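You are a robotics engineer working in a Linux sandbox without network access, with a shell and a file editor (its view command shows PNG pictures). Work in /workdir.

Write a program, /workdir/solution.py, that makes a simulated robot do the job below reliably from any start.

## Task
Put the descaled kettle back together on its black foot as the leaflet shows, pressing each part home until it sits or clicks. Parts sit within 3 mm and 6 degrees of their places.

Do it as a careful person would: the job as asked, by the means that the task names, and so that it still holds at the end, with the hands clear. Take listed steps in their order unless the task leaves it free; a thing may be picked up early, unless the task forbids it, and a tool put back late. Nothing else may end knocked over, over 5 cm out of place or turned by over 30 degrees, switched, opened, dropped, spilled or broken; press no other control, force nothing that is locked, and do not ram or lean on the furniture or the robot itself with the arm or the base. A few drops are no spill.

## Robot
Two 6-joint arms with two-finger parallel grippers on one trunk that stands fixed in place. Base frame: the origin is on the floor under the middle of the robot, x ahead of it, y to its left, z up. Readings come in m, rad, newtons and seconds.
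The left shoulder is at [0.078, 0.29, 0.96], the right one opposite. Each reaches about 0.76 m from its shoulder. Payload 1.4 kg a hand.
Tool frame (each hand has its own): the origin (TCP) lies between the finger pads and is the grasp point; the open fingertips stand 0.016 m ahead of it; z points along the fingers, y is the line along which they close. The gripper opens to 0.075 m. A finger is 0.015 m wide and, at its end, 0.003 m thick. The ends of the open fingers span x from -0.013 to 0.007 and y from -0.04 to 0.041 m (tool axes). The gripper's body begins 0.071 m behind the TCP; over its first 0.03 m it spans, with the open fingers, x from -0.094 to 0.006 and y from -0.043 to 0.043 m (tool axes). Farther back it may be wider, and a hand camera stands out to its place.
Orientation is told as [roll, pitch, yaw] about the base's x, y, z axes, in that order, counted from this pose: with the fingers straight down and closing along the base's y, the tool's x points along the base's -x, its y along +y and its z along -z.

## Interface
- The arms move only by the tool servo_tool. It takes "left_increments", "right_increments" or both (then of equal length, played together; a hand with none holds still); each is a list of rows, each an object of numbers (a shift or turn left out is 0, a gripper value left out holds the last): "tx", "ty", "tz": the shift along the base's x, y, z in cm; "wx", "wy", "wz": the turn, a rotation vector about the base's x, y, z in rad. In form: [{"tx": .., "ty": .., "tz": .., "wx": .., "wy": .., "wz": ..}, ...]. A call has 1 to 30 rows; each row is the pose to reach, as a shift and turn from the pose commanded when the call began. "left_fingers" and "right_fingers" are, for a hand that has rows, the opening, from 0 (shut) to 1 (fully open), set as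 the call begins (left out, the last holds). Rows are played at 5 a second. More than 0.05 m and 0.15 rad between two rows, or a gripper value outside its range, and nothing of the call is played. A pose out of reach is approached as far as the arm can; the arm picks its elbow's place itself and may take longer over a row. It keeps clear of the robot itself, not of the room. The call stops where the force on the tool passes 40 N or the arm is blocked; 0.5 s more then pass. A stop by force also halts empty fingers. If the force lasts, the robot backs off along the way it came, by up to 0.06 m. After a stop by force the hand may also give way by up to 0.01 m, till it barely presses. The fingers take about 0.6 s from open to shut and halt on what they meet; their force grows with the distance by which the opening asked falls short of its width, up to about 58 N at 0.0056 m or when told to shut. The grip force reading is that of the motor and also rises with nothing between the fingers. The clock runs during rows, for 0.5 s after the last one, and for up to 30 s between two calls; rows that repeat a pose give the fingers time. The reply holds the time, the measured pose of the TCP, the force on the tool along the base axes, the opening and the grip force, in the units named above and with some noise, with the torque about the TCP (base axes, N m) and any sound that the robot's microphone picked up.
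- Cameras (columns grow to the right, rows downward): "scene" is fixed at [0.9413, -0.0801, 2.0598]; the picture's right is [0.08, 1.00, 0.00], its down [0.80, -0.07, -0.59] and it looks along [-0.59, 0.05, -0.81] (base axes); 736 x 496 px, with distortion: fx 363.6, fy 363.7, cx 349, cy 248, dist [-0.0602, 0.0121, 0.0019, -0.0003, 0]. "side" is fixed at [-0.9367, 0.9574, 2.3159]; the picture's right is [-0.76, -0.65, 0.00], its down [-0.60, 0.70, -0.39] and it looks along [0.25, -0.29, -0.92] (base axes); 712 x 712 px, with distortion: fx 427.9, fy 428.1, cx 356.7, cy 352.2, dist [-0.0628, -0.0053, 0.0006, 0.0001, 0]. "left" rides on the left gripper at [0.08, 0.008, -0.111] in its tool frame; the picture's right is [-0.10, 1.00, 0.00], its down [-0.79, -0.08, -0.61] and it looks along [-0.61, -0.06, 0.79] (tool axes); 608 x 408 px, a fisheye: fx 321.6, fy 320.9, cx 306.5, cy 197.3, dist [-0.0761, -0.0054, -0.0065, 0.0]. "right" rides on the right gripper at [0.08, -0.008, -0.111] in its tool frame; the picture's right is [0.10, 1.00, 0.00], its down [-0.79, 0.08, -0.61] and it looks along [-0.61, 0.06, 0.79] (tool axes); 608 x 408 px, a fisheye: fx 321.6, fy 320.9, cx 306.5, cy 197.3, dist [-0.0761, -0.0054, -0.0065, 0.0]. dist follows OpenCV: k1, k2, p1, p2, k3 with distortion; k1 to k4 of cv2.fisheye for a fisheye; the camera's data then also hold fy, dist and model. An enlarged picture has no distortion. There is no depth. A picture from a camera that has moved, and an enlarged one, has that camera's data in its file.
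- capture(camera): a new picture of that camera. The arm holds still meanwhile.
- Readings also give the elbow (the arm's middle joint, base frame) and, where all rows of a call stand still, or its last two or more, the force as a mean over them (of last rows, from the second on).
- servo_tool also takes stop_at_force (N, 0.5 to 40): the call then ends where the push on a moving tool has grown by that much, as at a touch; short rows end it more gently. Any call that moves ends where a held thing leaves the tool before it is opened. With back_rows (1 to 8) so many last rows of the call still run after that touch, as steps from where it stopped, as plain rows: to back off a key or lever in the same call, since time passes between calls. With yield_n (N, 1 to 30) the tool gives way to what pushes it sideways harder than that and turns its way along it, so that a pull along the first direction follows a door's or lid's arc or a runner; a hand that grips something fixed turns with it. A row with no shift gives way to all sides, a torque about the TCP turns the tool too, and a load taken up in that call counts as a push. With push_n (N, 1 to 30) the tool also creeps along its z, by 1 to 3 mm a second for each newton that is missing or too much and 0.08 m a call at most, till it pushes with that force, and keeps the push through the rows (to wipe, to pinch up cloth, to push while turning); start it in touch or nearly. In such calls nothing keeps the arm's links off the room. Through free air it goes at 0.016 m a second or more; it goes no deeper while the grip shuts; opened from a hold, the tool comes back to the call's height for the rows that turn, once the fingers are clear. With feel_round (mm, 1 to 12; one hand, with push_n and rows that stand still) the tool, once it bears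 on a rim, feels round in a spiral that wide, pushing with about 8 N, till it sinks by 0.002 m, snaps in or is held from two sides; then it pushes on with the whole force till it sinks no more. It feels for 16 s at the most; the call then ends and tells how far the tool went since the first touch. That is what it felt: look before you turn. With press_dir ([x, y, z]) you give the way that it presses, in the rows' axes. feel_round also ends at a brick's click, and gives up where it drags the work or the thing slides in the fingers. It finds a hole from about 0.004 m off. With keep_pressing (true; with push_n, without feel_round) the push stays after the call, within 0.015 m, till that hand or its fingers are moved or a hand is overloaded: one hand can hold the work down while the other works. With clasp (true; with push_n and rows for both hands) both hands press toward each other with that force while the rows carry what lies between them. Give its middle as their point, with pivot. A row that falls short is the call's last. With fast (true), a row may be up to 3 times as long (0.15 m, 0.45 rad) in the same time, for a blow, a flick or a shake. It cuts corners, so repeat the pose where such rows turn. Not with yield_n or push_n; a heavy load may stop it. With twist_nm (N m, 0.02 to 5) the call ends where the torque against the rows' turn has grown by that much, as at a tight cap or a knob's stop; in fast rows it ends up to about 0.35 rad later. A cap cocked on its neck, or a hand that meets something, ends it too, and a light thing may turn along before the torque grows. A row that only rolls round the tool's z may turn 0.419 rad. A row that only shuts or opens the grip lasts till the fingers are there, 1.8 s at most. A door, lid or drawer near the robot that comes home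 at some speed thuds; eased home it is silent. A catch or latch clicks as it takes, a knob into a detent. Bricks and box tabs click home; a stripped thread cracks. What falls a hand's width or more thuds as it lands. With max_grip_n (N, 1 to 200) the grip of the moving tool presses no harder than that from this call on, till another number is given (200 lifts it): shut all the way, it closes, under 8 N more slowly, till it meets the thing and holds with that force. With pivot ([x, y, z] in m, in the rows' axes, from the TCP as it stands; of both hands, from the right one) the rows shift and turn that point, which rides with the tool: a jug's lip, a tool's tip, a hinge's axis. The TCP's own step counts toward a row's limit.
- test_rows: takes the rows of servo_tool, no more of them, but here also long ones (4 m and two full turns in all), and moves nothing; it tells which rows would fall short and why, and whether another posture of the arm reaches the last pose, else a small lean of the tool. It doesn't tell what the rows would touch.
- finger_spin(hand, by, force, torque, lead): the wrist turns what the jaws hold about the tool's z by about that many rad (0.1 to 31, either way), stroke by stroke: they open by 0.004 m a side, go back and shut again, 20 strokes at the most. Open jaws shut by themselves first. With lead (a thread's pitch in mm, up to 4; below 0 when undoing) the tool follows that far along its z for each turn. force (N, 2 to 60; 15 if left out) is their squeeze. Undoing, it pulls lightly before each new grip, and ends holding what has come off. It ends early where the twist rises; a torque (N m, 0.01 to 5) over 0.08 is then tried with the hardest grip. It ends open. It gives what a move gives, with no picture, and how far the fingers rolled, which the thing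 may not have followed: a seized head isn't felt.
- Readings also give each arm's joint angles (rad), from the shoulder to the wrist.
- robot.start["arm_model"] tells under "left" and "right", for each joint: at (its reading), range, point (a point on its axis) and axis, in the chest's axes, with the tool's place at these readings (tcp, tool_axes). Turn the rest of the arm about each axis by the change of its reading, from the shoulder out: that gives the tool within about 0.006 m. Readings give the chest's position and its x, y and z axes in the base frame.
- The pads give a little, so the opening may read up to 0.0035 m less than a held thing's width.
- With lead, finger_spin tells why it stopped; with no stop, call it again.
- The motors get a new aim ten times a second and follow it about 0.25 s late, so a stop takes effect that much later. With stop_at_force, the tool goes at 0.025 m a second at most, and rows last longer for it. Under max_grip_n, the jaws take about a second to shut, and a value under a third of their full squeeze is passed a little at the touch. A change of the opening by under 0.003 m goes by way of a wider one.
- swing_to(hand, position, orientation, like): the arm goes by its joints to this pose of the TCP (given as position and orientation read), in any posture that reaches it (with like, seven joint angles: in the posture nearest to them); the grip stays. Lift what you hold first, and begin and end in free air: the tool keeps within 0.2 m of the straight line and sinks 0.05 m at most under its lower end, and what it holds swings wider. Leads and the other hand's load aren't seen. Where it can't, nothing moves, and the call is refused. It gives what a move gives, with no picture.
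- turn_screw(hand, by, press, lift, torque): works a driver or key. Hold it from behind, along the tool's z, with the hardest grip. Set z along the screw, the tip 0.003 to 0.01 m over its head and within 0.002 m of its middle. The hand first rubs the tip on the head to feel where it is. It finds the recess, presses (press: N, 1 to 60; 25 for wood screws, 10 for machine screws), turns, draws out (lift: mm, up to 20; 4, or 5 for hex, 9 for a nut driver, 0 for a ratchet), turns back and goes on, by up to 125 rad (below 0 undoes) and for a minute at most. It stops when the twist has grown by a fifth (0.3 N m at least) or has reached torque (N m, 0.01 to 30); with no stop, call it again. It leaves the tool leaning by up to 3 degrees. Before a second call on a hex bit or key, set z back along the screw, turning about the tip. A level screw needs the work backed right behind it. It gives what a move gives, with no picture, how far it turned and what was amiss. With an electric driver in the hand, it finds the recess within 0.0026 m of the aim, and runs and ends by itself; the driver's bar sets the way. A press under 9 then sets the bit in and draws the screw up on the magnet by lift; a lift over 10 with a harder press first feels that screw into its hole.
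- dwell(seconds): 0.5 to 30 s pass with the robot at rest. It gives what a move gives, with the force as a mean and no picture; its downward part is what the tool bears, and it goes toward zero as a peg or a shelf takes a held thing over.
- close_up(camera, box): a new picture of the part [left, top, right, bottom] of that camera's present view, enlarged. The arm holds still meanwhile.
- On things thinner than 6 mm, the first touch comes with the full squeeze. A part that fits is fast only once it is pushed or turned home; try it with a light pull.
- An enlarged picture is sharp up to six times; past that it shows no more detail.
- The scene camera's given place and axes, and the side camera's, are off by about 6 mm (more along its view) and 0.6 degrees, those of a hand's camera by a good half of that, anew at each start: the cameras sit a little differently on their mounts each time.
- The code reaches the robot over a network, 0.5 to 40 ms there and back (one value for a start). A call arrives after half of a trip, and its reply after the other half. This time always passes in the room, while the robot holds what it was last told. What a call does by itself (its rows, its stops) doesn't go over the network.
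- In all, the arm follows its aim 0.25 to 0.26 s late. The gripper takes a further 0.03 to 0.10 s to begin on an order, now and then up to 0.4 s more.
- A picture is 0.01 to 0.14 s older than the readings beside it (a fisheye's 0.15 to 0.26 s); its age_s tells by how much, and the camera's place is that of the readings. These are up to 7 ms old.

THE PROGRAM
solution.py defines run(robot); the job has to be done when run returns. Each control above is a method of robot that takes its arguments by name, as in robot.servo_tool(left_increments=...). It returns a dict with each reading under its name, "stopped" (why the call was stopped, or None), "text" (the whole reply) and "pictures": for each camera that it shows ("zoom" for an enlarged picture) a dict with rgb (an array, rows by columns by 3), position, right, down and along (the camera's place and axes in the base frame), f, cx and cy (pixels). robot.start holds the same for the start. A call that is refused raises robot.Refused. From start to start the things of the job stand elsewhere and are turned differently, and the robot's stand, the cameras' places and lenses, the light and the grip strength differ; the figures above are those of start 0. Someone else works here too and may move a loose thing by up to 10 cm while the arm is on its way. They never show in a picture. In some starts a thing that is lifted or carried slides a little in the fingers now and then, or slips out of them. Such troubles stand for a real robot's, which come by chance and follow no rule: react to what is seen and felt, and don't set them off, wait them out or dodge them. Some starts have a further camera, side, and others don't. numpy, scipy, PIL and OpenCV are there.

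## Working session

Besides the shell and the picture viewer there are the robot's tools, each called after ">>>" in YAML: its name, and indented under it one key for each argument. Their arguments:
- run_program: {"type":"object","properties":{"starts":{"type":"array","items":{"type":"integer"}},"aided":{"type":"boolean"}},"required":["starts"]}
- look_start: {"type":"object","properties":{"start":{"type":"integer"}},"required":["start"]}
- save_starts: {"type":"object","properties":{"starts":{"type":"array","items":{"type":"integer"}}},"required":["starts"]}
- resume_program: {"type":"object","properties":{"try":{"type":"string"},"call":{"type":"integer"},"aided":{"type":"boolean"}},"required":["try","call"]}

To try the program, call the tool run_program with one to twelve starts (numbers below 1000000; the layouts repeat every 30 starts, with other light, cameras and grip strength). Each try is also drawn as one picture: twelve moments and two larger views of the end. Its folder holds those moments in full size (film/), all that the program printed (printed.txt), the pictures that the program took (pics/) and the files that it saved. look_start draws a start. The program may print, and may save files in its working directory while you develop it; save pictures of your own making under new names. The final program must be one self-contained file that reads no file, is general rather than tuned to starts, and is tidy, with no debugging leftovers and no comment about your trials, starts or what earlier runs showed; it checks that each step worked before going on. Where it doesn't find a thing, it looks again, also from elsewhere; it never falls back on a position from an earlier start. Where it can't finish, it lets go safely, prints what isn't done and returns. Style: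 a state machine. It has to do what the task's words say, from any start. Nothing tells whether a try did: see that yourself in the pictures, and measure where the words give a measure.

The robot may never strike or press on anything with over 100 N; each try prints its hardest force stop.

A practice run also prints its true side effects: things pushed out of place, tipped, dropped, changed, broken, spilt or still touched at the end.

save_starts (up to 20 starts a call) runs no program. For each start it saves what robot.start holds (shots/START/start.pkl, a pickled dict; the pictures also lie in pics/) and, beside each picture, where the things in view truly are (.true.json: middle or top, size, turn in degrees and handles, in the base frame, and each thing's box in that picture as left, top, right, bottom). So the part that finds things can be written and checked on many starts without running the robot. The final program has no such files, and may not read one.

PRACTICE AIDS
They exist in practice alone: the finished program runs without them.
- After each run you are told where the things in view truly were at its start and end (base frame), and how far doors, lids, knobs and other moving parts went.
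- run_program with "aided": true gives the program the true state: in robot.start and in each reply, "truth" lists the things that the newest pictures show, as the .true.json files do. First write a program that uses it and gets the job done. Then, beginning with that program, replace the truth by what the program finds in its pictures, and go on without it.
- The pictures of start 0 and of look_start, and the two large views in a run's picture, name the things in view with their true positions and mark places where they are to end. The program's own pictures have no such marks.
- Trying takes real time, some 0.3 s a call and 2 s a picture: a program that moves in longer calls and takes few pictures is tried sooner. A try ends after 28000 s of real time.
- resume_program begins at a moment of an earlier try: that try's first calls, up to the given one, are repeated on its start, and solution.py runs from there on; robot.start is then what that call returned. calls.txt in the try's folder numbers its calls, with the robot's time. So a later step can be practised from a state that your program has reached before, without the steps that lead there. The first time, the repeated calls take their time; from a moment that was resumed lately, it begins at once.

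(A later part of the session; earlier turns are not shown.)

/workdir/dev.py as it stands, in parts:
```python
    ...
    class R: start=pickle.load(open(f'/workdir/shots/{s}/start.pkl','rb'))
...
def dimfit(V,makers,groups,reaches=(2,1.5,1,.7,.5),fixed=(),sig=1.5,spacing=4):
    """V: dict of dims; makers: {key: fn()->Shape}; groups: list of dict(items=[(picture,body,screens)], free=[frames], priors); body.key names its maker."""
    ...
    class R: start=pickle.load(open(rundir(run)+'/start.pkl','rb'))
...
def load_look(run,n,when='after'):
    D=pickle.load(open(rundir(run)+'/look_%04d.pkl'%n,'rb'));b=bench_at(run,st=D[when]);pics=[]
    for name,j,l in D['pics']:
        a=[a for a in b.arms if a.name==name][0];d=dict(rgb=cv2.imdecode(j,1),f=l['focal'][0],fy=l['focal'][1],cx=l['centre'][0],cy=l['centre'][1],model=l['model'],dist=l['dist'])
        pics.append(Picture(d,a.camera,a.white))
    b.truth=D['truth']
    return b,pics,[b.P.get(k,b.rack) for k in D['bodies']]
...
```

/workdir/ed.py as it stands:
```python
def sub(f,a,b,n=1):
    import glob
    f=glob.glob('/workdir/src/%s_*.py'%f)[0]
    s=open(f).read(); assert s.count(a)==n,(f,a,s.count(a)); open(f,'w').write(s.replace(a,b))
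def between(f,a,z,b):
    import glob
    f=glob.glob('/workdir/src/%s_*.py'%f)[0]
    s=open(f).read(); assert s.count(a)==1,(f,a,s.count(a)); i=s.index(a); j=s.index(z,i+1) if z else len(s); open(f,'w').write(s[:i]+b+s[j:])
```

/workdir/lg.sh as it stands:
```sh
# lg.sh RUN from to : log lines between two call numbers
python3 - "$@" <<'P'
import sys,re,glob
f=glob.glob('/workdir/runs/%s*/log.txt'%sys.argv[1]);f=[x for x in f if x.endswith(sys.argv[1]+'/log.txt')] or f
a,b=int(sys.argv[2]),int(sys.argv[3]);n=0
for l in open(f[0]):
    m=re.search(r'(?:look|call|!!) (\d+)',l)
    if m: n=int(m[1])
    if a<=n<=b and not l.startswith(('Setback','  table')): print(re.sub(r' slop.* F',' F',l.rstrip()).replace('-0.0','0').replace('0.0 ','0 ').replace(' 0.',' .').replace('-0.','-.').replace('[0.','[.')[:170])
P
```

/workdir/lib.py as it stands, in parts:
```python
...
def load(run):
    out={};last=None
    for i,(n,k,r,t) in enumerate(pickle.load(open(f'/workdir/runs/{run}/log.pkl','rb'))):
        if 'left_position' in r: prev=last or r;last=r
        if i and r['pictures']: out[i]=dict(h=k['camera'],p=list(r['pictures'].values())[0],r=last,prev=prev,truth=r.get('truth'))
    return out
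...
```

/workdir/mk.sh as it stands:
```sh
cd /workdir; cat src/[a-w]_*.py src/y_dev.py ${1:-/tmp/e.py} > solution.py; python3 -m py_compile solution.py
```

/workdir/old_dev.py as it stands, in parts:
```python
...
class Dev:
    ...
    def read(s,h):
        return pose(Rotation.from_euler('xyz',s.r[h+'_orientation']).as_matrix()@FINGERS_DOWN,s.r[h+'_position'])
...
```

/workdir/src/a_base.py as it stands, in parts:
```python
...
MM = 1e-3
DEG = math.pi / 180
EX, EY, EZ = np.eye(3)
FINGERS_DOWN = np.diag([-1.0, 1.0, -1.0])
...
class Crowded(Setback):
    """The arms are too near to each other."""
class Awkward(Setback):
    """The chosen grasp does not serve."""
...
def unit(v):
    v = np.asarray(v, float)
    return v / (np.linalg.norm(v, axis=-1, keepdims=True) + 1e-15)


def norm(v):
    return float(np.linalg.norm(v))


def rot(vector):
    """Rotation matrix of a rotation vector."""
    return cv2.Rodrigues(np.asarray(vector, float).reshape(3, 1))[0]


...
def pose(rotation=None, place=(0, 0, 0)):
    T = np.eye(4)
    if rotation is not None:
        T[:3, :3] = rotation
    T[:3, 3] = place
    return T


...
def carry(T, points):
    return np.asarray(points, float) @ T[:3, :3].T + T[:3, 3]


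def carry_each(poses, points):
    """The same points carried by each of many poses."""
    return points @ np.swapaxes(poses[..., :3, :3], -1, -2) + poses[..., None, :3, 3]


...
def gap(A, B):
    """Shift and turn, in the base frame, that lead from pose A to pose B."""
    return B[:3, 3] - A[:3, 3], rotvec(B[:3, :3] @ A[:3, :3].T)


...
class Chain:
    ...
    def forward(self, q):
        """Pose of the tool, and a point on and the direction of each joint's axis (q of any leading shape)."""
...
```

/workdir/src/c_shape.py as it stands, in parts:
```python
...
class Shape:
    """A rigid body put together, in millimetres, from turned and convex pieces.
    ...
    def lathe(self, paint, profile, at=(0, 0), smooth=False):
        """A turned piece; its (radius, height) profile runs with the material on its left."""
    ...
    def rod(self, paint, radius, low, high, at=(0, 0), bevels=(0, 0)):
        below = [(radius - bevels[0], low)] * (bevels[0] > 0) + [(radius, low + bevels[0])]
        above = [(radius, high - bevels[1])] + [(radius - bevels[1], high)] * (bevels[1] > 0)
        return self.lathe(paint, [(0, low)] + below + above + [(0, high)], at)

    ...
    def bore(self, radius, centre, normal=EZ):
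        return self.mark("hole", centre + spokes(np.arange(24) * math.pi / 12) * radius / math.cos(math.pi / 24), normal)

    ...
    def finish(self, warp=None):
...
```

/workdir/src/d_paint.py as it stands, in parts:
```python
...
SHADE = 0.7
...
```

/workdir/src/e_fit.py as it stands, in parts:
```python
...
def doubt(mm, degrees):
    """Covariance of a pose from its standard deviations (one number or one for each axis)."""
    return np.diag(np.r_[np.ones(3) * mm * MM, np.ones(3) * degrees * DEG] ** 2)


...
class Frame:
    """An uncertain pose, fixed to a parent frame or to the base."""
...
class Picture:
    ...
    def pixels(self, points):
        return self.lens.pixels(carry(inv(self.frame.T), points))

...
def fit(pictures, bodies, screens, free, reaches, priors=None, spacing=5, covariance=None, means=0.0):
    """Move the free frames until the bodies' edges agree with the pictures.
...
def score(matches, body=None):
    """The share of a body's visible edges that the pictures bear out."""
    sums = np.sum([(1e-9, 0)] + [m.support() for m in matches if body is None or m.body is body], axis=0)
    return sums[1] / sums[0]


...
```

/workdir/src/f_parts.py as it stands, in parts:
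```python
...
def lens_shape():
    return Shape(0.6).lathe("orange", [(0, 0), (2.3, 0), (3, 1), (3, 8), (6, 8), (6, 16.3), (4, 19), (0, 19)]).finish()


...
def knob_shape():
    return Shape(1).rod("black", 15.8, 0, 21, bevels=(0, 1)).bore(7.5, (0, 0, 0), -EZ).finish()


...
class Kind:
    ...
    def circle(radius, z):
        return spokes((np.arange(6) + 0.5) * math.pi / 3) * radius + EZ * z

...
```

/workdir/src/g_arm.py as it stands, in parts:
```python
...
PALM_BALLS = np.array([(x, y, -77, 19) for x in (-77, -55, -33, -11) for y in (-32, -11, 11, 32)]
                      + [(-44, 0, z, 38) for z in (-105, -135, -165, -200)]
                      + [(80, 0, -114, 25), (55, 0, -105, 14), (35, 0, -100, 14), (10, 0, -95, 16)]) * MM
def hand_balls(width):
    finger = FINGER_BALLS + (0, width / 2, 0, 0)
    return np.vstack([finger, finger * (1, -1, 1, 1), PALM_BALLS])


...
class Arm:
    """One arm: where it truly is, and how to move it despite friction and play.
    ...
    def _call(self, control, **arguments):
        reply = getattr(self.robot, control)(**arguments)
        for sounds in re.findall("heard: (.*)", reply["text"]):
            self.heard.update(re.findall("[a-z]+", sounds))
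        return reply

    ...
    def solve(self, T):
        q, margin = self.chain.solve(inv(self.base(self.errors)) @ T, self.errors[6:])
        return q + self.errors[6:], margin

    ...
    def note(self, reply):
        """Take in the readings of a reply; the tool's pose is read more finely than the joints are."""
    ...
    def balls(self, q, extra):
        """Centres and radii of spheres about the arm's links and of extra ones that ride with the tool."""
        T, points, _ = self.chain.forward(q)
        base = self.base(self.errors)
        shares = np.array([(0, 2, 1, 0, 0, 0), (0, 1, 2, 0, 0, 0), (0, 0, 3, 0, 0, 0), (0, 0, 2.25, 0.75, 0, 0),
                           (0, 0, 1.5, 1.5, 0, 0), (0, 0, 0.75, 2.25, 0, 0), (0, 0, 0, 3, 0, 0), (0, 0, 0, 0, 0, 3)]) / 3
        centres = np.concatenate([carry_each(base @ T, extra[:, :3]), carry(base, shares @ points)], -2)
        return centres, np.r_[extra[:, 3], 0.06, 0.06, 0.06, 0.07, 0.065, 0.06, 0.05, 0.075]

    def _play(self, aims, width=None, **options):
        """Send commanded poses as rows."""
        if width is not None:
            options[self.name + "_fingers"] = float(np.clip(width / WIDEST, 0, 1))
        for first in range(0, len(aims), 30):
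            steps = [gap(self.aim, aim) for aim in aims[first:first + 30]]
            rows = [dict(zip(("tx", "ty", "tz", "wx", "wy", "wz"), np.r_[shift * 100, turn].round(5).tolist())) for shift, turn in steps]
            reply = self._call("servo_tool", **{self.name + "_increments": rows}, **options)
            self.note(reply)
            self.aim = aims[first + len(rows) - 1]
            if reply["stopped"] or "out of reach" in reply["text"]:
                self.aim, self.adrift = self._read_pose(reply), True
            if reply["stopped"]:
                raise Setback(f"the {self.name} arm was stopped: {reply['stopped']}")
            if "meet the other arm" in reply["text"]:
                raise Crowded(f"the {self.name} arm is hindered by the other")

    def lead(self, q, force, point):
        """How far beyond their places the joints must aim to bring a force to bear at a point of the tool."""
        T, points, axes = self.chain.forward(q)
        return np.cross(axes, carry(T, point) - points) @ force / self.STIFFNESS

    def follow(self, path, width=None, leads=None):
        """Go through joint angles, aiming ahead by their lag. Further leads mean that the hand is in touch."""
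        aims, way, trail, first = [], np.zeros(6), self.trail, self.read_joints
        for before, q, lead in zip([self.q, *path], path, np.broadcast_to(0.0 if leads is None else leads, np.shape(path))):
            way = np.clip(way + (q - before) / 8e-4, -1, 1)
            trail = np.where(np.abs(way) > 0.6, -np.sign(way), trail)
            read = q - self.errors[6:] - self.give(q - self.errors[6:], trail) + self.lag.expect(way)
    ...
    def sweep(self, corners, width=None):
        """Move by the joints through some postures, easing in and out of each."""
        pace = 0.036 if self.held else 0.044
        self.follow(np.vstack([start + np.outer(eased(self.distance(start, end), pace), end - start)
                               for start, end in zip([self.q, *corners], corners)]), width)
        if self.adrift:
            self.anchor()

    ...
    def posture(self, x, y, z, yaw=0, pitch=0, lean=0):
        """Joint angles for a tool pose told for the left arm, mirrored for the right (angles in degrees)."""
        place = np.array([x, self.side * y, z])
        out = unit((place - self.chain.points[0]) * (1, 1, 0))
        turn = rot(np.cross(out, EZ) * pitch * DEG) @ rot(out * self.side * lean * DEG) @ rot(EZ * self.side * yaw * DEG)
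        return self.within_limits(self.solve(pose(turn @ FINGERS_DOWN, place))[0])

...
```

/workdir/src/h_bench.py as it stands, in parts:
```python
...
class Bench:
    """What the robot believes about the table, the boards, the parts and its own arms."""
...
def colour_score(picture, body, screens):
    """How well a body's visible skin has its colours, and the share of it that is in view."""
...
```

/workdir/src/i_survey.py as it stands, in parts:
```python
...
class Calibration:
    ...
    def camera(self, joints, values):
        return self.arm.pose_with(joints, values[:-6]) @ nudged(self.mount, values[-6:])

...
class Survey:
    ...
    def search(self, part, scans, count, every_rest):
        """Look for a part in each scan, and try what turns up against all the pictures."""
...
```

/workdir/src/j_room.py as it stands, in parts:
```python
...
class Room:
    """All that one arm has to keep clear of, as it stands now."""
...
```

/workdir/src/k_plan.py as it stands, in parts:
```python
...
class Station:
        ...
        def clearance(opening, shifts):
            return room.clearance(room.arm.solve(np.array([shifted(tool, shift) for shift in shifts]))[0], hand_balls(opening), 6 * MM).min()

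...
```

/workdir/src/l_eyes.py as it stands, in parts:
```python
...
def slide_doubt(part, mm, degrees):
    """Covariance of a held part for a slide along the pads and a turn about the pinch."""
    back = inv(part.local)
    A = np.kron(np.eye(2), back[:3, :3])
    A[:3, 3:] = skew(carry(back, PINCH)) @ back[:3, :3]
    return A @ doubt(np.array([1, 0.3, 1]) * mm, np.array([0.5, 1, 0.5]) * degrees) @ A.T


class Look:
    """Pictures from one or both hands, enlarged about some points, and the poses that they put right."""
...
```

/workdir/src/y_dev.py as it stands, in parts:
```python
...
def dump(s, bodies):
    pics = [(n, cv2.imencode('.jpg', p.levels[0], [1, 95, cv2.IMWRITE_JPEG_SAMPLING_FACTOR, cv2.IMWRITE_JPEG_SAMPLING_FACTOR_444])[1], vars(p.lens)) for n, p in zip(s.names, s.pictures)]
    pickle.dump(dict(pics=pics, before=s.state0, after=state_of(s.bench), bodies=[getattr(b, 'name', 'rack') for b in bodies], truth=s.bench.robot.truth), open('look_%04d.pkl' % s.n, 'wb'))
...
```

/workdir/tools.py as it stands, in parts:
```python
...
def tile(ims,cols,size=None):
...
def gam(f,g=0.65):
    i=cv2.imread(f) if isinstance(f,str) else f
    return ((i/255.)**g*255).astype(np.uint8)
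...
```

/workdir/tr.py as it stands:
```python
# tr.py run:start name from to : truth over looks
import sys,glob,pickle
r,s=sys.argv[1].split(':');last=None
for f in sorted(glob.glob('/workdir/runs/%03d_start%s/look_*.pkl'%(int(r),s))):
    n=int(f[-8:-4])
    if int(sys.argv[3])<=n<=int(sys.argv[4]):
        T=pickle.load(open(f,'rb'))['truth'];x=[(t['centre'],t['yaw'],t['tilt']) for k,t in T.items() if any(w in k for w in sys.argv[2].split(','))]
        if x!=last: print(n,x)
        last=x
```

>>> run_program:
  starts: [0]
  aided: true

```text
start 0: the program crashed; ended at 27 s after 8 calls; force stops 0; side effects: none; picture: runs/030_start0/film.png
truly, at the start (base frame, m): kettle foot middle [0.555, -0.026, 0.765], turned 176.0 degrees; control block middle [0.483, -0.515, 0.747], turned -151.0 degrees; heating plate middle [0.398, -0.021, 0.753], turned -92.0 degrees; seal ring middle [0.426, 0.431, 0.756], turned -108.0 degrees; limescale filter middle [0.4, -0.543, 0.744], turned 139.0 degrees; steam pipe middle [0.538, -0.215, 0.783], turned -90.0 degrees; water gauge middle [0.518, -0.275, 0.796], turned -90.0 degrees; thermostat middle [0.342, -0.428, 0.749], turned 129.0 degrees; thermostat middle [0.532, -0.415, 0.757], turned 121.0 degrees; steel jug middle [0.467, 0.225, 0.81], turned 32.0 degrees; kettle handle middle [0.357, -0.234, 0.761], turned -138.0 degrees; switch block middle [0.472, -0.249, 0.758], turned -153.0 degrees; pilot lens middle [0.586, -0.173, 0.749], turned 149.0 degrees; rocker cap middle [0.568, -0.458, 0.748], turned -52.0 degrees; dished lid middle [0.613, -0.326, 0.763], turned -177.0 degrees; lid knob middle [0.524, -0.129, 0.75], turned -39.0 degrees
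truly, at the end (base frame, m): kettle foot middle [0.555, -0.026, 0.765], turned 176.0 degrees; control block middle [0.483, -0.515, 0.747], turned -151.0 degrees; heating plate middle [0.398, -0.021, 0.753], turned -92.0 degrees; seal ring middle [0.426, 0.431, 0.756], turned -108.0 degrees; limescale filter middle [0.4, -0.543, 0.744], turned 139.0 degrees; steam pipe middle [0.538, -0.215, 0.783], turned -90.0 degrees; water gauge middle [0.518, -0.275, 0.796], turned -90.0 degrees; thermostat middle [0.342, -0.428, 0.749], turned 129.0 degrees; thermostat middle [0.532, -0.415, 0.757], turned 121.0 degrees; steel jug middle [0.467, 0.225, 0.81], turned 32.0 degrees; kettle handle middle [0.357, -0.234, 0.761], turned -138.0 degrees; switch block middle [0.472, -0.249, 0.758], turned -153.0 degrees; pilot lens middle [0.586, -0.173, 0.749], turned 149.0 degrees; rocker cap middle [0.568, -0.458, 0.748], turned -52.0 degrees; dished lid middle [0.613, -0.326, 0.763], turned -177.0 degrees; lid knob middle [0.524, -0.129, 0.75], turned -39.0 degrees
0.9504566197302557
0.08977418870626419
1.0104590265055533
Traceback (most recent call last):
  File "solution.py", line 3549, in run
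    L.sweep([qs[np.minimum(m, .1).argmax()]])
    ~~~~~~~^^^^^^^^^^^^^^^^^^^^^^^^^^^^^^^^^^
  File "solution.py", line 1438, in sweep
    self.follow(np.vstack([start + np.outer(eased(self.distance(start, end), pace), end - start)
    ~~~~~~~~~~~^^^^^^^^^^^^^^^^^^^^^^^^^^^^^^^^^^^^^^^^^^^^^^^^^^^^^^^^^^^^^^^^^^^^^^^^^^^^^^^^^
  File "solution.py", line 3474, in follow
    q0 = a.q; _follow(a, path, *x, **k); T = a.pose_at(path[-1])
              ~~~~~~~^^^^^^^^^^^^^^^^^^
  File "solution.py", line 1370, in follow
    self._play([blend(self.aim, aims[0], k / count) for k in range(1, count)] + aims + aims[-1:], width)
    ~~~~~~~~~~^^^^^^^^^^^^^^^^^^^^^^^^^^^^^^^^^^^^^^^^^^^^^^^^^^^^^^^^^^^^^^^^^^^^^^^^^^^^^^^^^^^^^^^^^^
  File "solution.py", line 1351, in _play
    raise Crowded(f"the {self.name} arm is hindered by the other")
<run_path>.Crowded: the left arm is hindered by the other
```

```bash
cd /workdir; cat > wr.py <<'E'
def run(robot):
    pickle.dump(robot.start, open('start.pkl', 'wb'))
    b = Bench(robot); L, R = b.arms; out = []
    for y, az, el, dist in ((.2, -90, 5, .33), (.2, -55, 5, .33), (.05, -60, 5, .36), (.2, -100, 40, .36), (.35, -120, 10, .36)):
      try:
        L.sweep([L.parked]); R.sweep([R.posture(0.40, y, 0.9, 0, 0)])
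        focus = R.chain.forward(R.q)[1][3:].mean(0)
        aim = rot(EZ * az * DEG) @ rot(EY * el * DEG)
        views = [pose(aim, focus) @ pose(rot(EX * roll * DEG) @ rot(EZ * aside * DEG) @ rot(-EY * dip * DEG) @ FINGERS_DOWN, -EX * dist) @ pose(None, -L.camera.local[:3, 3])
                 for aside in (0, 20, -20) for dip in (60, 70, 80) for roll in (0, 45, -45, 90, -90, 135, -135)]
        qs, m = L.solve(np.array(views)); print(m.max())
        if m.max() < .05: continue
        L.sweep([qs[np.minimum(m, .1).argmax()]])
        p = robot.capture(camera='left')['pictures']['left']
        out.append((p, L.camera.T, R.q))
      except Setback as e: print(e)
    pickle.dump(out, open('out.pkl', 'wb'))
E
sh mk.sh wr.py
```

```text
(no output)
```

>>> run_program:
  starts: [0]
  aided: true

```text
start 0: the program ran to its end; ended at 88 s after 25 calls; force stops 0; side effects: none; picture: runs/031_start0/film.png
truly, at the start (base frame, m): kettle foot middle [0.555, -0.026, 0.765], turned 176.0 degrees; control block middle [0.483, -0.515, 0.747], turned -151.0 degrees; heating plate middle [0.398, -0.021, 0.753], turned -92.0 degrees; seal ring middle [0.426, 0.431, 0.756], turned -108.0 degrees; limescale filter middle [0.4, -0.543, 0.744], turned 139.0 degrees; steam pipe middle [0.538, -0.215, 0.783], turned -90.0 degrees; water gauge middle [0.518, -0.275, 0.796], turned -90.0 degrees; thermostat middle [0.342, -0.428, 0.749], turned 129.0 degrees; thermostat middle [0.532, -0.415, 0.757], turned 121.0 degrees; steel jug middle [0.467, 0.225, 0.81], turned 32.0 degrees; kettle handle middle [0.357, -0.234, 0.761], turned -138.0 degrees; switch block middle [0.472, -0.249, 0.758], turned -153.0 degrees; pilot lens middle [0.586, -0.173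, 0.749], turned 149.0 degrees; rocker cap middle [0.568, -0.458, 0.748], turned -52.0 degrees; dished lid middle [0.613, -0.326, 0.763], turned -177.0 degrees; lid knob middle [0.524, -0.129, 0.75], turned -39.0 degrees
truly, at the end (base frame, m): kettle foot middle [0.555, -0.026, 0.765], turned 176.0 degrees; control block middle [0.483, -0.515, 0.747], turned -151.0 degrees; heating plate middle [0.398, -0.021, 0.753], turned -92.0 degrees; seal ring middle [0.426, 0.431, 0.756], turned -108.0 degrees; limescale filter middle [0.4, -0.543, 0.744], turned 139.0 degrees; steam pipe middle [0.538, -0.215, 0.783], turned -90.0 degrees; water gauge middle [0.518, -0.275, 0.796], turned -90.0 degrees; thermostat middle [0.342, -0.428, 0.749], turned 129.0 degrees; thermostat middle [0.532, -0.415, 0.757], turned 121.0 degrees; steel jug middle [0.467, 0.225, 0.81], turned 32.0 degrees; kettle handle middle [0.357, -0.234, 0.761], turned -138.0 degrees; switch block middle [0.472, -0.249, 0.758], turned -153.0 degrees; pilot lens middle [0.586, -0.173, 0.749], turned 149.0 degrees; rocker cap middle [0.568, -0.458, 0.748], turned -52.0 degrees; dished lid middle [0.613, -0.326, 0.763], turned -177.0 degrees; lid knob middle [0.524, -0.129, 0.75], turned -39.0 degrees
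0.9284017210851249
1.0128085572314593
0.9863760931346115
0.11228162781429907
0.3591878447103673
```

```bash
cd /workdir; cat > wv.py <<'E'
exec(open('/workdir/dev.py').read())
class Rb: start=pickle.load(open('runs/031_start0/start.pkl','rb'))
b=Bench(Rb);R=b.arms[1];ims=[]
for p,T,q in pickle.load(open('runs/031_start0/out.pkl','rb')):
    pic=Picture(p,Frame(T),np.full(3,140));k=1.25;im=cv2.resize(gam(p['rgb'][:,:,::-1],.5),None,fx=k,fy=k)
    c,r=R.balls(q,PALM_BALLS[16:20])
    for c_,r_ in zip(c,r):
        d=unit(c_-pic.eye);u=unit(np.cross(d,EZ));v=np.cross(d,u);a=np.arange(90)*4*DEG
        for x,y in pic.pixels(c_+r_/math.sqrt(1-(r_/norm(c_-pic.eye))**2)*(np.outer(np.cos(a),u)+np.outer(np.sin(a),v)))*k: cv2.circle(im,(int(x),int(y)),0,(0,255,0))
    for x,y in pic.pixels(R.chain.forward(q)[1])*k: cv2.circle(im,(int(x),int(y)),3,(0,0,255),-1)
    ims.append(np.ascontiguousarray(im[::-1,::-1][:,130:640]))
cv2.imwrite('/tmp/a.png',tile(ims,3,(510,510)))
E
python3 wv.py
```

```text
(no output)
```

View /tmp/a.png

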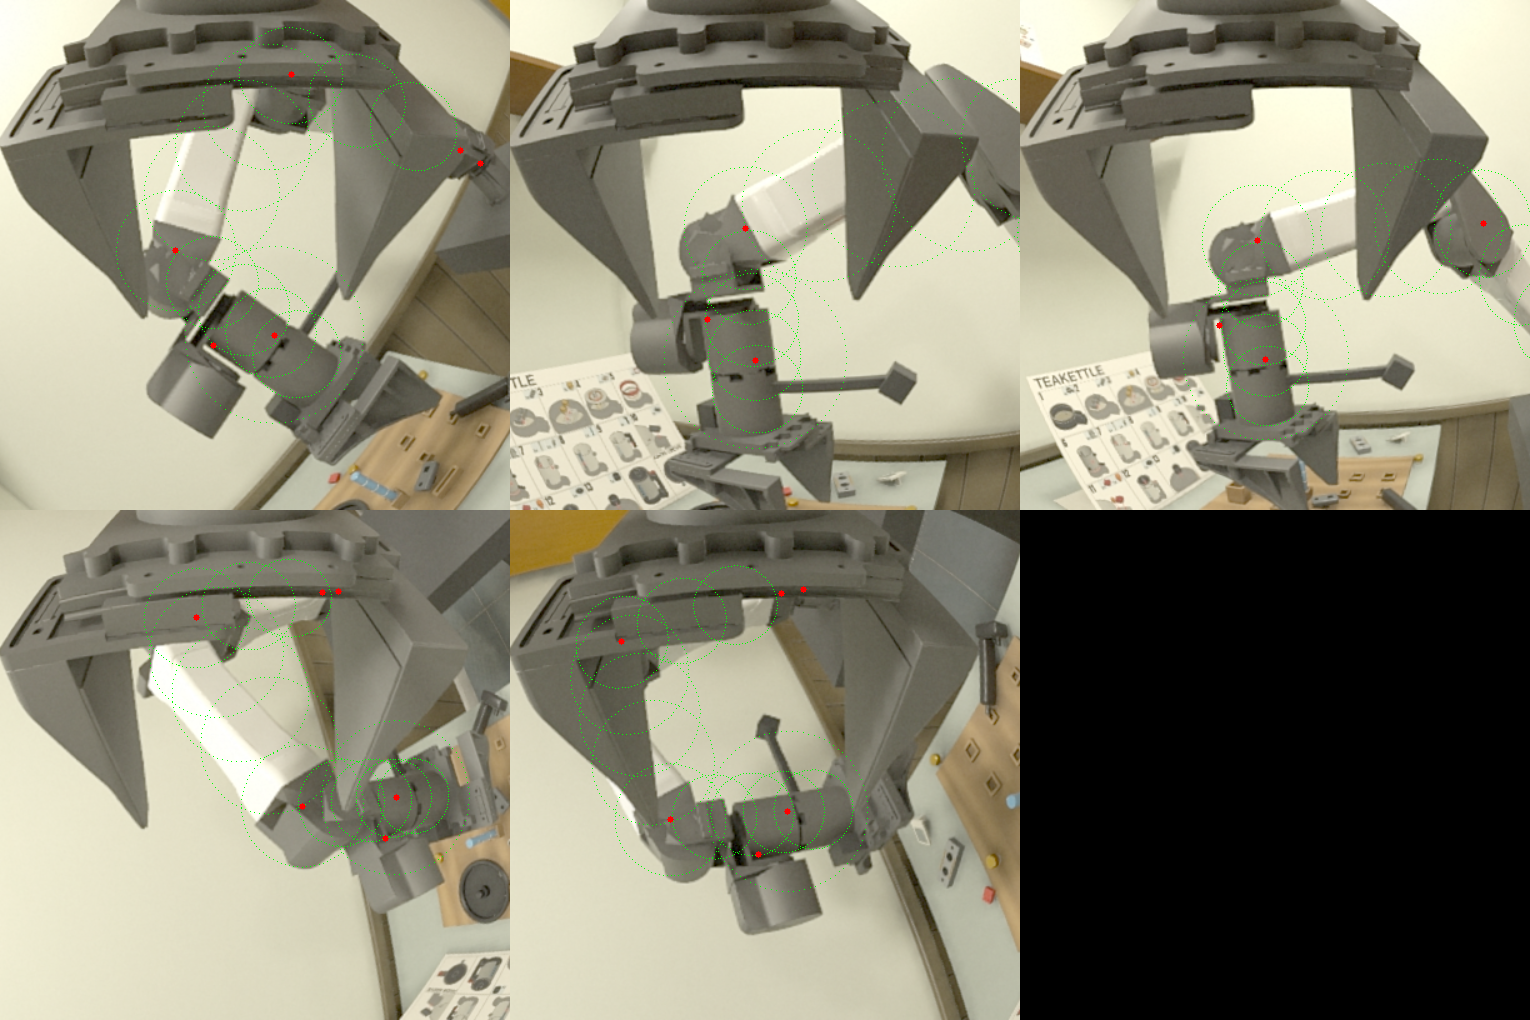

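```bash
cd /workdir; PYTHONPATH=. python3 - <<'E'
from ed import *
between('g','''        T, points, _ = self.chain.forward(q)
        base = self.base(self.errors)''','''    def _play''','''        T, points, axes = self.chain.forward(q)
        base = self.base(self.errors)
        shares = np.array([(0, 2, 1, 0, 0, 0), (0, 1, 2, 0, 0, 0), (0, 0, 3, 0, 0, 0), (0, 0, 2.25, 0.75, 0, 0),
                           (0, 0, 1.5, 1.5, 0, 0), (0, 0, 0.75, 2.25, 0, 0), (0, 0, 0, 3, 0, 0), (0, 0, 0, 0, 0, 3)]) / 3
        wrist_motor = points[..., 4:5, :] + 0.03 * axes[..., 4:5, :]
        centres = np.concatenate([carry_each(base @ T, extra[:, :3]), carry(base, shares @ points), carry(base, wrist_motor)], -2)
        return centres, np.r_[extra[:, 3], 0.06, 0.06, 0.06, 0.07, 0.065, 0.06, 0.055, 0.065, 0.05]

''')
sub('g','''            reply = self._call("servo_tool", **{self.name + "_increments": rows}, **options)
            self.note(reply)
''','''            reply = self._call("servo_tool", **{self.name + "_increments": rows}, **options)
            bumped = "leant on" in reply["text"] and "leant on" not in self.reply["text"]
            self.note(reply)
''')
sub('g','''                raise Crowded(f"the {self.name} arm is hindered by the other")
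''','''                raise Crowded(f"the {self.name} arm is hindered by the other")
            if bumped:
                raise Awkward(f"the {self.name} arm has touched something")
''')
E
cat > /tmp/t.py <<'E'
exec(open('/workdir/dev.py').read())
import re,collections
b,_,_=load_look('029_start41',866)
for a in b.arms:
    T,p,ax=a.chain.forward(a.q);print((p[4]-p[5])@ax[4], 'text' in pickle.load(open('runs/029_start41/start.pkl','rb')))
a=b.arms[0];print(Room(b,a,[p for p in b.lying if p.seated]).clearance(a.q,hand_balls(a.width)))
R=collections.defaultdict(list)
for f in sorted(glob.glob('runs/02[89]*/log.txt')):
    L=open(f).read().split('\n')
    for i,l in enumerate(L):
        if l.startswith('== PUT_IN'):
            ns=[];d=0
            for x in L[i+1:i+8]:
                if not x.startswith('  look'): break
                if x.split()[1] not in ns: ns.append(x.split()[1]);d=d+np.array(re.search(r' d \[(.*?)\]',x)[1].split(),float)
            if ns: R[l.split('  call')[0].split(' ',2)[2][-12:]].append(d)
for k,v in R.items(): print(k,len(v),np.median(v,0),np.percentile(v,75,0)-np.percentile(v,25,0))
E
python3 /tmp/t.py; cat bias.py | head -30
```

```text
0.03955579399095814 True
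-0.039444288999559644 True
-0.017354013859620078
ontrol block 22 [ 0.1 -0.2  0. ] [0.   0.1  0.15]
t thermostat 24 [ 0.2   0.   -0.35] [0.3  0.1  0.62]
d thermostat 23 [ 0.3 -0.1 -0.4] [0.2 0.1 0.5]
eating plate 24 [ 0.   0.  -0.1] [0.1  0.   0.23]
seal ring 24 [0.  0.1 0.1] [0.1 0.2 0.3]
jug 23 [0.  0.1 0. ] [0.1  0.35 0.2 ]
steam pipe 22 [ 0.3  -0.2  -0.15] [0.47 0.38 1.68]
scale filter 22 [ 0.45 -0.3  -0.45] [1.38 0.17 0.5 ]
water gauge 22 [ 0.2 -0.4 -0.8] [0.38 0.65 0.38]
handle 22 [-0.1   0.2  -0.25] [0.3  0.2  0.47]
switch block 22 [ 0.1  0.  -0.1] [0.18 0.   0.3 ]
rocker cap 30 [ 0.05  0.   -0.4 ] [1.   0.1  0.85]
pilot lens 30 [ 1.25 -0.05 -2.1 ] [0.7  0.18 1.  ]
lid 20 [ 0.1  0.  -0.1] [0.1 0.  0. ]
knob 22 [ 0.95  0.   -1.1 ] [0.75 0.1  1.27]
# bias.py runs kinds: estimated miss (host frame) at the first look with a held part entered, and the count of landings before
exec(open('/workdir/dev.py').read())
import re
runs=sys.argv[1].split(',');kinds=sys.argv[2].split(',');R={}
for r in runs:
  for d in sorted(glob.glob('/workdir/runs/%03d_start*'%int(r))):
    L=open(d+'/log.txt').read().split('\n');cur=None;tries=0;b=None
    for i,l in enumerate(L):
        m=re.match('== (\w+) (.*?)  call',l)
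        if m:
            if m[2]!=cur: tries=0
            cur=m[2];st=m[1]
        if l.startswith('  bear 0') and st=='PUT_IN':
            nx=[x for x in L[i+1:i+3] if 'MISS' in x and 'held' in x]
            if not nx: continue
            n=int(re.search('look (\d+)',nx[0])[1]);tries+=1
            D=pickle.load(open(d+'/look_%04d.pkl'%n,'rb'))
            if b is None: b=bench_at(d.split('/')[-1],st=D['after'])
            else: restore(b,D['after'])
            p=b.P[cur]
            if p.kind.name in kinds and p.entered:
                Rh=b.foot.T[:3,:3];s,t=p.miss();a=b.holder(p)
                R.setdefault(cur,[]).append('%s:%s:%d %s n%d v%d %s %s host %s %s lean %.0f'%(r,d.split('start')[1],n,a.name[0],tries,len(D['pics']),f1(s@Rh/MM),f1(t@Rh/DEG),*((f1(p.host.miss()[0]@Rh/MM),f1(p.host.miss()[1]@Rh/DEG)) if p.host.host else ('','')),math.acos(-a.tool.T[2,2])/DEG))
for k,v in R.items(): print(k);print('\n'.join('  '+x for x in v))
```

```bash
cd /workdir; PYTHONPATH=. python3 -c "
from ed import *
sub('g','0.03 * axes[..., 4:5, :]','0.03 * self.side * axes[..., 4:5, :]')"; cat > /tmp/t.py <<'E'
exec(open('/workdir/dev.py').read())
import re
V=dict(r=6.,s=3.,c=16.3,t=4.,h=19.,n=8.,b=2.3);W=dict(r=15.8,h=21.,v=1.)
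mk={'lens':lambda:Shape(0.6).lathe("orange", [(0, 0), (V['b'], 0), (V['s'], 1), (V['s'], V['n']), (V['r'], V['n']), (V['r'], V['c']), (V['t'], V['h']), (0, V['h'])]).finish(),
 'knob':lambda:Shape(1).rod("black", W['r'], 0, W['h'], bevels=(0, W['v'])).bore(7.5, (0, 0, 0), -EZ).finish()}
for key,D in (('lens',V),('knob',W)):
  G=[]
  for f in sorted(glob.glob('runs/02[89]*/log.txt')):
    L=open(f).read().split('\n')
    i=next((i for i,l in enumerate(L) if l.startswith('== PUT_IN') and key in l),None)
    if i is None or not L[i+1].startswith('  look'): continue
    b,pics,bodies=load_look(f[5:-8],int(L[i+1].split()[1]));p=bodies[0]
    for pic in pics: pic.shade=SHADE
    if len(pics)<2 or colour_score(pics[1],p,b.screens)[1]<.45: continue
    p.key=key;p.covariance=doubt(3,3)
    for a in b.arms: a.tool.covariance=Arm.SLOP
    G.append(dict(items=[(pic,x,b.screens) for pic in pics for x in bodies[:2]],free=[p]+[a.tool for a in b.arms]))
    if len(G)>=14: break
  dimfit(D,{key:mk[key]},G,reaches=(1,.7,.5,.4))
E
python3 /tmp/t.py
```

```text
r=6.00, s=2.98, c=16.19, t=4.01, h=18.63, n=8.02, b=1.61 | 82 83 77 84 81 80 85 81 80 79 81 82 77 85
r=15.70, h=21.00, v=1.52 | 70 79 65 70 68 81 67 73 73 72 56 72 73 73
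```

```bash
cd /workdir; cat > /tmp/t2.py <<'E'
exec(open('/workdir/dev.py').read())
import re
alts={'lens':[None,Shape(0.6).lathe("orange", [(0, 0), (1.6, 0), (3, 1), (3, 8), (6, 8), (6, 16.2), (4, 18.65), (0, 18.65)]).finish(),Shape(0.6).lathe("orange", [(0, 0), (1.6, 0), (2.95, 1.2), (2.95, 8), (5.93, 8), (5.93, 16.2), (4, 18.65), (0, 18.65)]).finish()],
'knob':[None,Shape(1).rod("black", 15.7, 0, 21, bevels=(0, 1.5)).bore(7.5, (0, 0, 0), -EZ).finish()]}
for key in alts:
 for alt in alts[key]:
  out=[]
  for f in sorted(glob.glob('runs/02[89]*/log.txt')):
    L=open(f).read().split('\n')
    i=next((i for i,l in enumerate(L) if l.startswith('== PUT_IN') and key in l),None)
    if i is None or not L[i+1].startswith('  look'): continue
    b,pics,bodies=load_look(f[5:-8],int(L[i+1].split()[1]));p=bodies[0]
    for pic in pics: pic.shade=SHADE
    if len(pics)<2 or colour_score(pics[1],p,b.screens)[1]<.45: continue
    if alt: p.shape=alt
    p.covariance=doubt(3,3)
    for a in b.arms: a.tool.covariance=Arm.SLOP
    fit(pics,bodies[:2],b.screens,[p]+[a.tool for a in b.arms],(1,.7,.5));two=p.local
    p.covariance=slide_doubt(p,4,8);m,_=fit(pics[:1],[p],b.screens,[p],Look.NEAR)
    out.append([*gap(p.local,two)[0]/MM,gap(p.local,two)[1][1]/DEG,score(m)])
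  print(key,len(out),np.median(out,0),np.std(out,0))
E
python3 /tmp/t2.py
```

```text
lens 17 [ 1.38 -0.1  -2.25 -0.46  0.8 ] [0.33 0.12 0.52 0.43 0.03]
lens 17 [ 0.06  0.01 -0.14 -0.23  0.82] [0.17 0.04 0.28 0.18 0.03]
lens 17 [-0.21  0.01  0.28 -0.25  0.83] [0.15 0.04 0.26 0.1  0.03]
knob 20 [ 0.92 -0.03 -1.29  0.11  0.65] [0.66 0.12 0.83 0.56 0.04]
knob 20 [ 0.02 -0.   -0.09 -0.12  0.7 ] [0.28 0.09 0.38 0.12 0.04]
```

```bash
cd /workdir; PYTHONPATH=. python3 - <<'E'
from ed import *
sub('f','[(0, 0), (2.3, 0), (3, 1), (3, 8), (6, 8), (6, 16.3), (4, 19), (0, 19)]','[(0, 0), (1.6, 0), (3, 1), (3, 8), (6, 8), (6, 16.2), (4, 18.65), (0, 18.65)]')
sub('f','15.8, 0, 21, bevels=(0, 1))','15.7, 0, 21, bevels=(0, 1.5))')
E
grep -n "^Setback\|^== MEND" runs/029_start41/log.txt | cut -c1-150; sh lg.sh 029_start41 1095 1300 | grep -v "g[0-9]*/\(11\|7\)\|^==" | cut -c1-150;  python3 tr.py 29:41 lens 856 1300
```

```text
82:Setback: the second thermostat has slid in the fingers.
336:Setback: the pilot lens does not go in.
360:Setback: the left arm was stopped: stopped in row 8 (left hand): the arm was blocked (forearm on something outside); the commanded pose is now the
364:== MEND pilot lens  call 878  t 1684 cpu 219 MB 306
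381:== MEND pilot lens  call 908  t 1732 cpu 226 MB 306
383:Setback: row 1 steps farther than a row can; nothing moved.
387:== MEND pilot lens  call 914  t 1746 cpu 229 MB 306
405:== MEND pilot lens  call 943  t 1801 cpu 234 MB 306
411:Setback: row 1 steps farther than a row can; nothing moved.
415:== MEND pilot lens  call 957  t 1823 cpu 236 MB 306
447:== MEND pilot lens  call 1027  t 1929 cpu 248 MB 306
449:Setback: row 1 steps farther than a row can; nothing moved.
453:== MEND pilot lens  call 1033  t 1943 cpu 251 MB 306
487:== MEND pilot lens  call 1086  t 2042 cpu 261 MB 306
493:Setback: row 1 steps farther than a row can; nothing moved.
497:== MEND pilot lens  call 1099  t 2063 cpu 263 MB 306
501:Setback: the pilot lens is not where it was thought to be.
515:Setback: row 1 steps farther than a row can; nothing moved.
524:Setback: row 1 steps farther than a row can; nothing moved.
535:Setback: the pilot lens lies otherwise than was thought.
544:Setback: row 1 steps farther than a row can; nothing moved.
556:Setback: the pilot lens has slid in the fingers.
564:Setback: the pilot lens has slid in the fingers.
589:Setback: row 1 steps farther than a row can; nothing moved.
   [1097] left hand out of reach, approached as far as the arm can: row 1 (row 1: joint 4 at its end (1 is at the shoulder); short by .018 m and .122 
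!! 1101 the pilot lens is not where it was thought to be < choose check_table check_table
   [1102] left hand out of reach, approached as far as the arm can: row 1 (row 1: joint 4 at its end (1 is at the shoulder); short by .018 m and .122 
   [1104] left hand out of reach, approached as far as the arm can: row 1 (row 1: joint 4 at its end (1 is at the shoulder); short by .012 m and .087 
  look 1107 g0/2 .00 .98 .49 .00 free d [0 0 .0] [0 0 .0] F -.3
  look 1107 g0/3 .63 free d [5.0 .9 .2] [-.1 .3 .1] F -.3
pilot lens l3.0[10/7 10/2] pinch [ .   .  14.3] pad [ 2.5  .  12. ] from [.33 .09 .74] to [.42 .04 .91] rise 18 call 1109
   [1110] left hand out of reach, approached as far as the arm can: row 1 (row 1: joint 4 at its end (1 is at the shoulder); short by .011 m and .087 
  look 1112 g0/3 .73 .50 .00 .00 free d [-.3 0 0] [0 -.1 0] F .5
   [1113] left hand out of reach, approached as far as the arm can: row 1 (row 1: joint 4 at its end (1 is at the shoulder); short by .019 m and .122 
   [1115] left hand out of reach, approached as far as the arm can: row 1 (row 1: joint 4 at its end (1 is at the shoulder); short by .016 m and .122 
pilot lens l3.4[10/7 10/2] pinch [ .   .  14.3] pad [ 2.5  .  12. ] from [.33 .09 .74] to [.42 .04 .91] rise 18 call 1118
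   [1119] left hand out of reach, approached as far as the arm can: row 1 (row 1: joint 4 at its end (1 is at the shoulder); short by .011 m and .087 
  look 1121 g0/3 .78 .49 .00 .00 free d [.1 0 .0] [0 0 .0] F -.2
   [1122] left hand out of reach, approached as far as the arm can: row 1 (row 1: joint 4 at its end (1 is at the shoulder); short by .018 m and .122 
   [1124] left hand out of reach, approached as far as the arm can: row 1 (row 1: joint 4 at its end (1 is at the shoulder); short by .017 m and .122 
pilot lens r3.6[27/7 27/4] pinch [ .   .  14.3] pad [ .  . 11.] from [.33 .09 .74] to [.42 .04 .91] rise 16 call 1127
   [1128] left hand out of reach, approached as far as the arm can: row 1 (row 1: joint 4 at its end (1 is at the shoulder); short by .018 m and .122 
  look 1132 g0/3 .31 .56 .00 .00 free d [1.2 -1.2 .3] [.3 .1 .0] F 1.3
!! 1132 the pilot lens lies otherwise than was thought < take take _check_place
   [1133] left hand out of reach, approached as far as the arm can: row 1 (row 1: joint 4 at its end (1 is at the shoulder); short by .018 m and .122 
pilot lens l4.2[31/7 33/7] pinch [ .   .  14.3] pad [ 4.2  .  13.7] from [.33 .09 .75] to [ .32 -.17  .75] rise 22 call 1138
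   [1139] left hand out of reach, approached as far as the arm can: row 1 (row 1: joint 4 at its end (1 is at the shoulder); short by .013 m and .087 
  look 1141 g0/3 .80 .49 .00 .00 free d [-.1 .1 0] [0 0 .1] F -.2
   [1142] left hand out of reach, approached as far as the arm can: row 1 (row 1: joint 4 at its end (1 is at the shoulder); short by .017 m and .122 
   [1144] left hand out of reach, approached as far as the arm can: row 1 (row 1: joint 4 at its end (1 is at the shoulder); short by .017 m and .122 
pilot lens r4.4[18/7 20/7] pinch [ .   .  14.3] pad [ .   .  13.7] from [.33 .09 .75] to [ .32 -.17  .75] rise 22 call 1147
   [1148] left hand out of reach, approached as far as the arm can: row 1 (row 1: joint 4 at its end (1 is at the shoulder); short by .018 m and .122 
  look 1152 g0/3 .78 .19 .00 .00 free d [-1.3 1.2 -.1] [.1 .1 -.9] F .9
  look 1156 g0/2 .75 free d [-.8 -.1 -.2] [-.2 -.3 -1.1] F 3.7
  grip 10.8 force 35
  look 1168 g2/3 .78 held d [-8.3 1.3 9.7] [-2.3 -5.6 .4] F -1.9
!! 1168 the pilot lens has slid in the fingers < take take _see_held _check_hold
   [1170] left hand out of reach, approached as far as the arm can: row 1 (row 1: joint 4 at its end (1 is at the shoulder); short by .017 m and .122 
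pilot lens r0.2[None 28/7] pinch [ -.56 -28.38  11.33] pad [ .  . -.] from [.32 .09 .75] to [ .33 -.19  .75] rise 22 call 1171
  look 1175 g2/3 .73 held d [-5.1 .1 7.7] [-.9 5.1 .8] F 2.4
!! 1175 the pilot lens has slid in the fingers < set_down set_down _see_held _check_hold
   [1177] left hand out of reach, approached as far as the arm can: row 1 (row 1: joint 4 at its end (1 is at the shoulder); short by .017 m and .122 
pilot lens r0.2[None 27/7] pinch [ -.44 -36.28  15.82] pad [. . .] from [ .33 -.19  .76] to [ .32 -.17  .75] rise 22 call 1178
  look 1181 g2/3 .63 held d [-.8 1.2 1.2] [.8 .4 -3.0] F 2.3
   [1182] the right forearm leant on something, up to 9 N | head pan, tilt: [-.206, 1.059] | stops so far: 1
   [1183] the right forearm leant on something, up to 6 N | head pan, tilt: [-.206, 1.059] | stops so far: 1
   [1184] the right forearm leant on something, up to 12 N | head pan, tilt: [-.206, 1.059] | stops so far: 1
   [1185] the right forearm leant on something, up to 11 N | head pan, tilt: [-.206, 1.059] | stops so far: 1
   [1190] the right forearm leant on something, up to 17 N | head pan, tilt: [-.206, 1.059] | stops so far: 1
  bear 1: Fz 10 short [4.5 9.6 6.3]
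   [1192] the right forearm leant on something, up to 7 N | head pan, tilt: [-.206, 1.059] | stops so far: 1
  look 1194 g2/3 .74 .25 .00 .00 free d [-3.0 -7.8 -.2] [.7 .1 1.2] F -.8
pilot lens r5.3[21/7 70/4] pinch [ .   .  14.3] pad [-.   .  13.7] from [ .33 -.17  .75] to [.42 .04 .91] rise 16 call 1196
   [1197] left hand out of reach, approached as far as the arm can: row 1 (row 1: joint 4 at its end (1 is at the shoulder); short by .018 m and .122 
  look 1201 g0/3 .81 .31 .00 .00 free d [-.5 -.7 -.1] [-.2 0 -1.2] F 1.9
  look 1205 g0/2 .78 free d [.3 -.2 -.2] [.1 0 -.1] F 9.8
  grip 10.8 force 32
  look 1217 g0/3 .79 held d [1.1 .5 1.4] [-.8 -.1 .2] F -2.4
   [1221] left hand out of reach, approached as far as the arm can: row 1 (row 1: joint 4 at its end (1 is at the shoulder); short by .011 m and .087 
   [1223] left hand out of reach, approached as far as the arm can: row 1 (row 1: joint 4 at its end (1 is at the shoulder); short by .018 m and .122 
   [1225] left hand out of reach, approached as far as the arm can: row 1 (row 1: joint 4 at its end (1 is at the shoulder); short by .016 m and .105 
Not done: pilot lens, lid, knob, a catch that does not click.
856 [([0.32, 0.087, 0.749], 124.0, 0)]
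866 [([0.321, 0.087, 0.749], 124.0, 2)]
883 [([0.329, 0.084, 0.746], 60.0, 90)]
1168 [([0.324, 0.081, 0.758], 62.0, 89)]
1175 [([0.313, -0.184, 0.784], -118.0, 81)]
1181 [([0.315, -0.191, 0.789], 29.0, 86)]
1194 [([0.323, -0.179, 0.746], 9.0, 90)]
1217 [([0.375, -0.172, 0.767], 20.0, 88)]
```

```bash
cd /workdir; cat > /tmp/t.py <<'E'
exec(open('/workdir/dev.py').read())
V=[]
for f in glob.glob('runs/02[89]*/state_*.pkl'):
    st=pickle.load(open(f,'rb'))[0]
    if '029_start41' in f:
        if f.endswith(('_878.pkl','_1099.pkl')): print(st[1][0][0]['_lag']['values'].T*1e3)
        continue
    V+=[a[0]['_lag']['values'].T*1e3 for a in st[1]]
for p in (0,.5,50,99.5,100): print(p,np.percentile(V,p,0).ravel().round(0))
b,_,_=load_look('029_start41',1205);a=b.arms[1];print(Room(b,a,[p for p in b.lying if p.seated]).clearance(a.q,hand_balls(a.width)))
E
python3 /tmp/t.py
```

```text
[[  6.53  92.72  52.62 158.06   8.88   0.28]
 [  4.75   8.44   8.78   6.17   6.68   5.31]]
[[  6.53  92.72  52.62 158.06   8.88   0.28]
 [  4.75   8.44   8.78   6.17   6.68   5.31]]
0 [ -8. -17. -11. -44. -11. -13.   3.   2.   5.   3.   4.   3.]
0.5 [ -6.  -8.  -9. -15.  -9.  -7.   3.   4.   6.   3.   4.   4.]
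50 [ 0.  1. -0.  0. -1. -1.  4. 12.  7.  6.  7.  6.]
99.5 [ 6. 10. 13.  8.  9.  9.  7. 18. 10.  9. 10.  9.]
100 [ 8. 15. 30. 14. 14. 13.  7. 21. 12.  9. 11.  9.]
0.0027017259203957365
```

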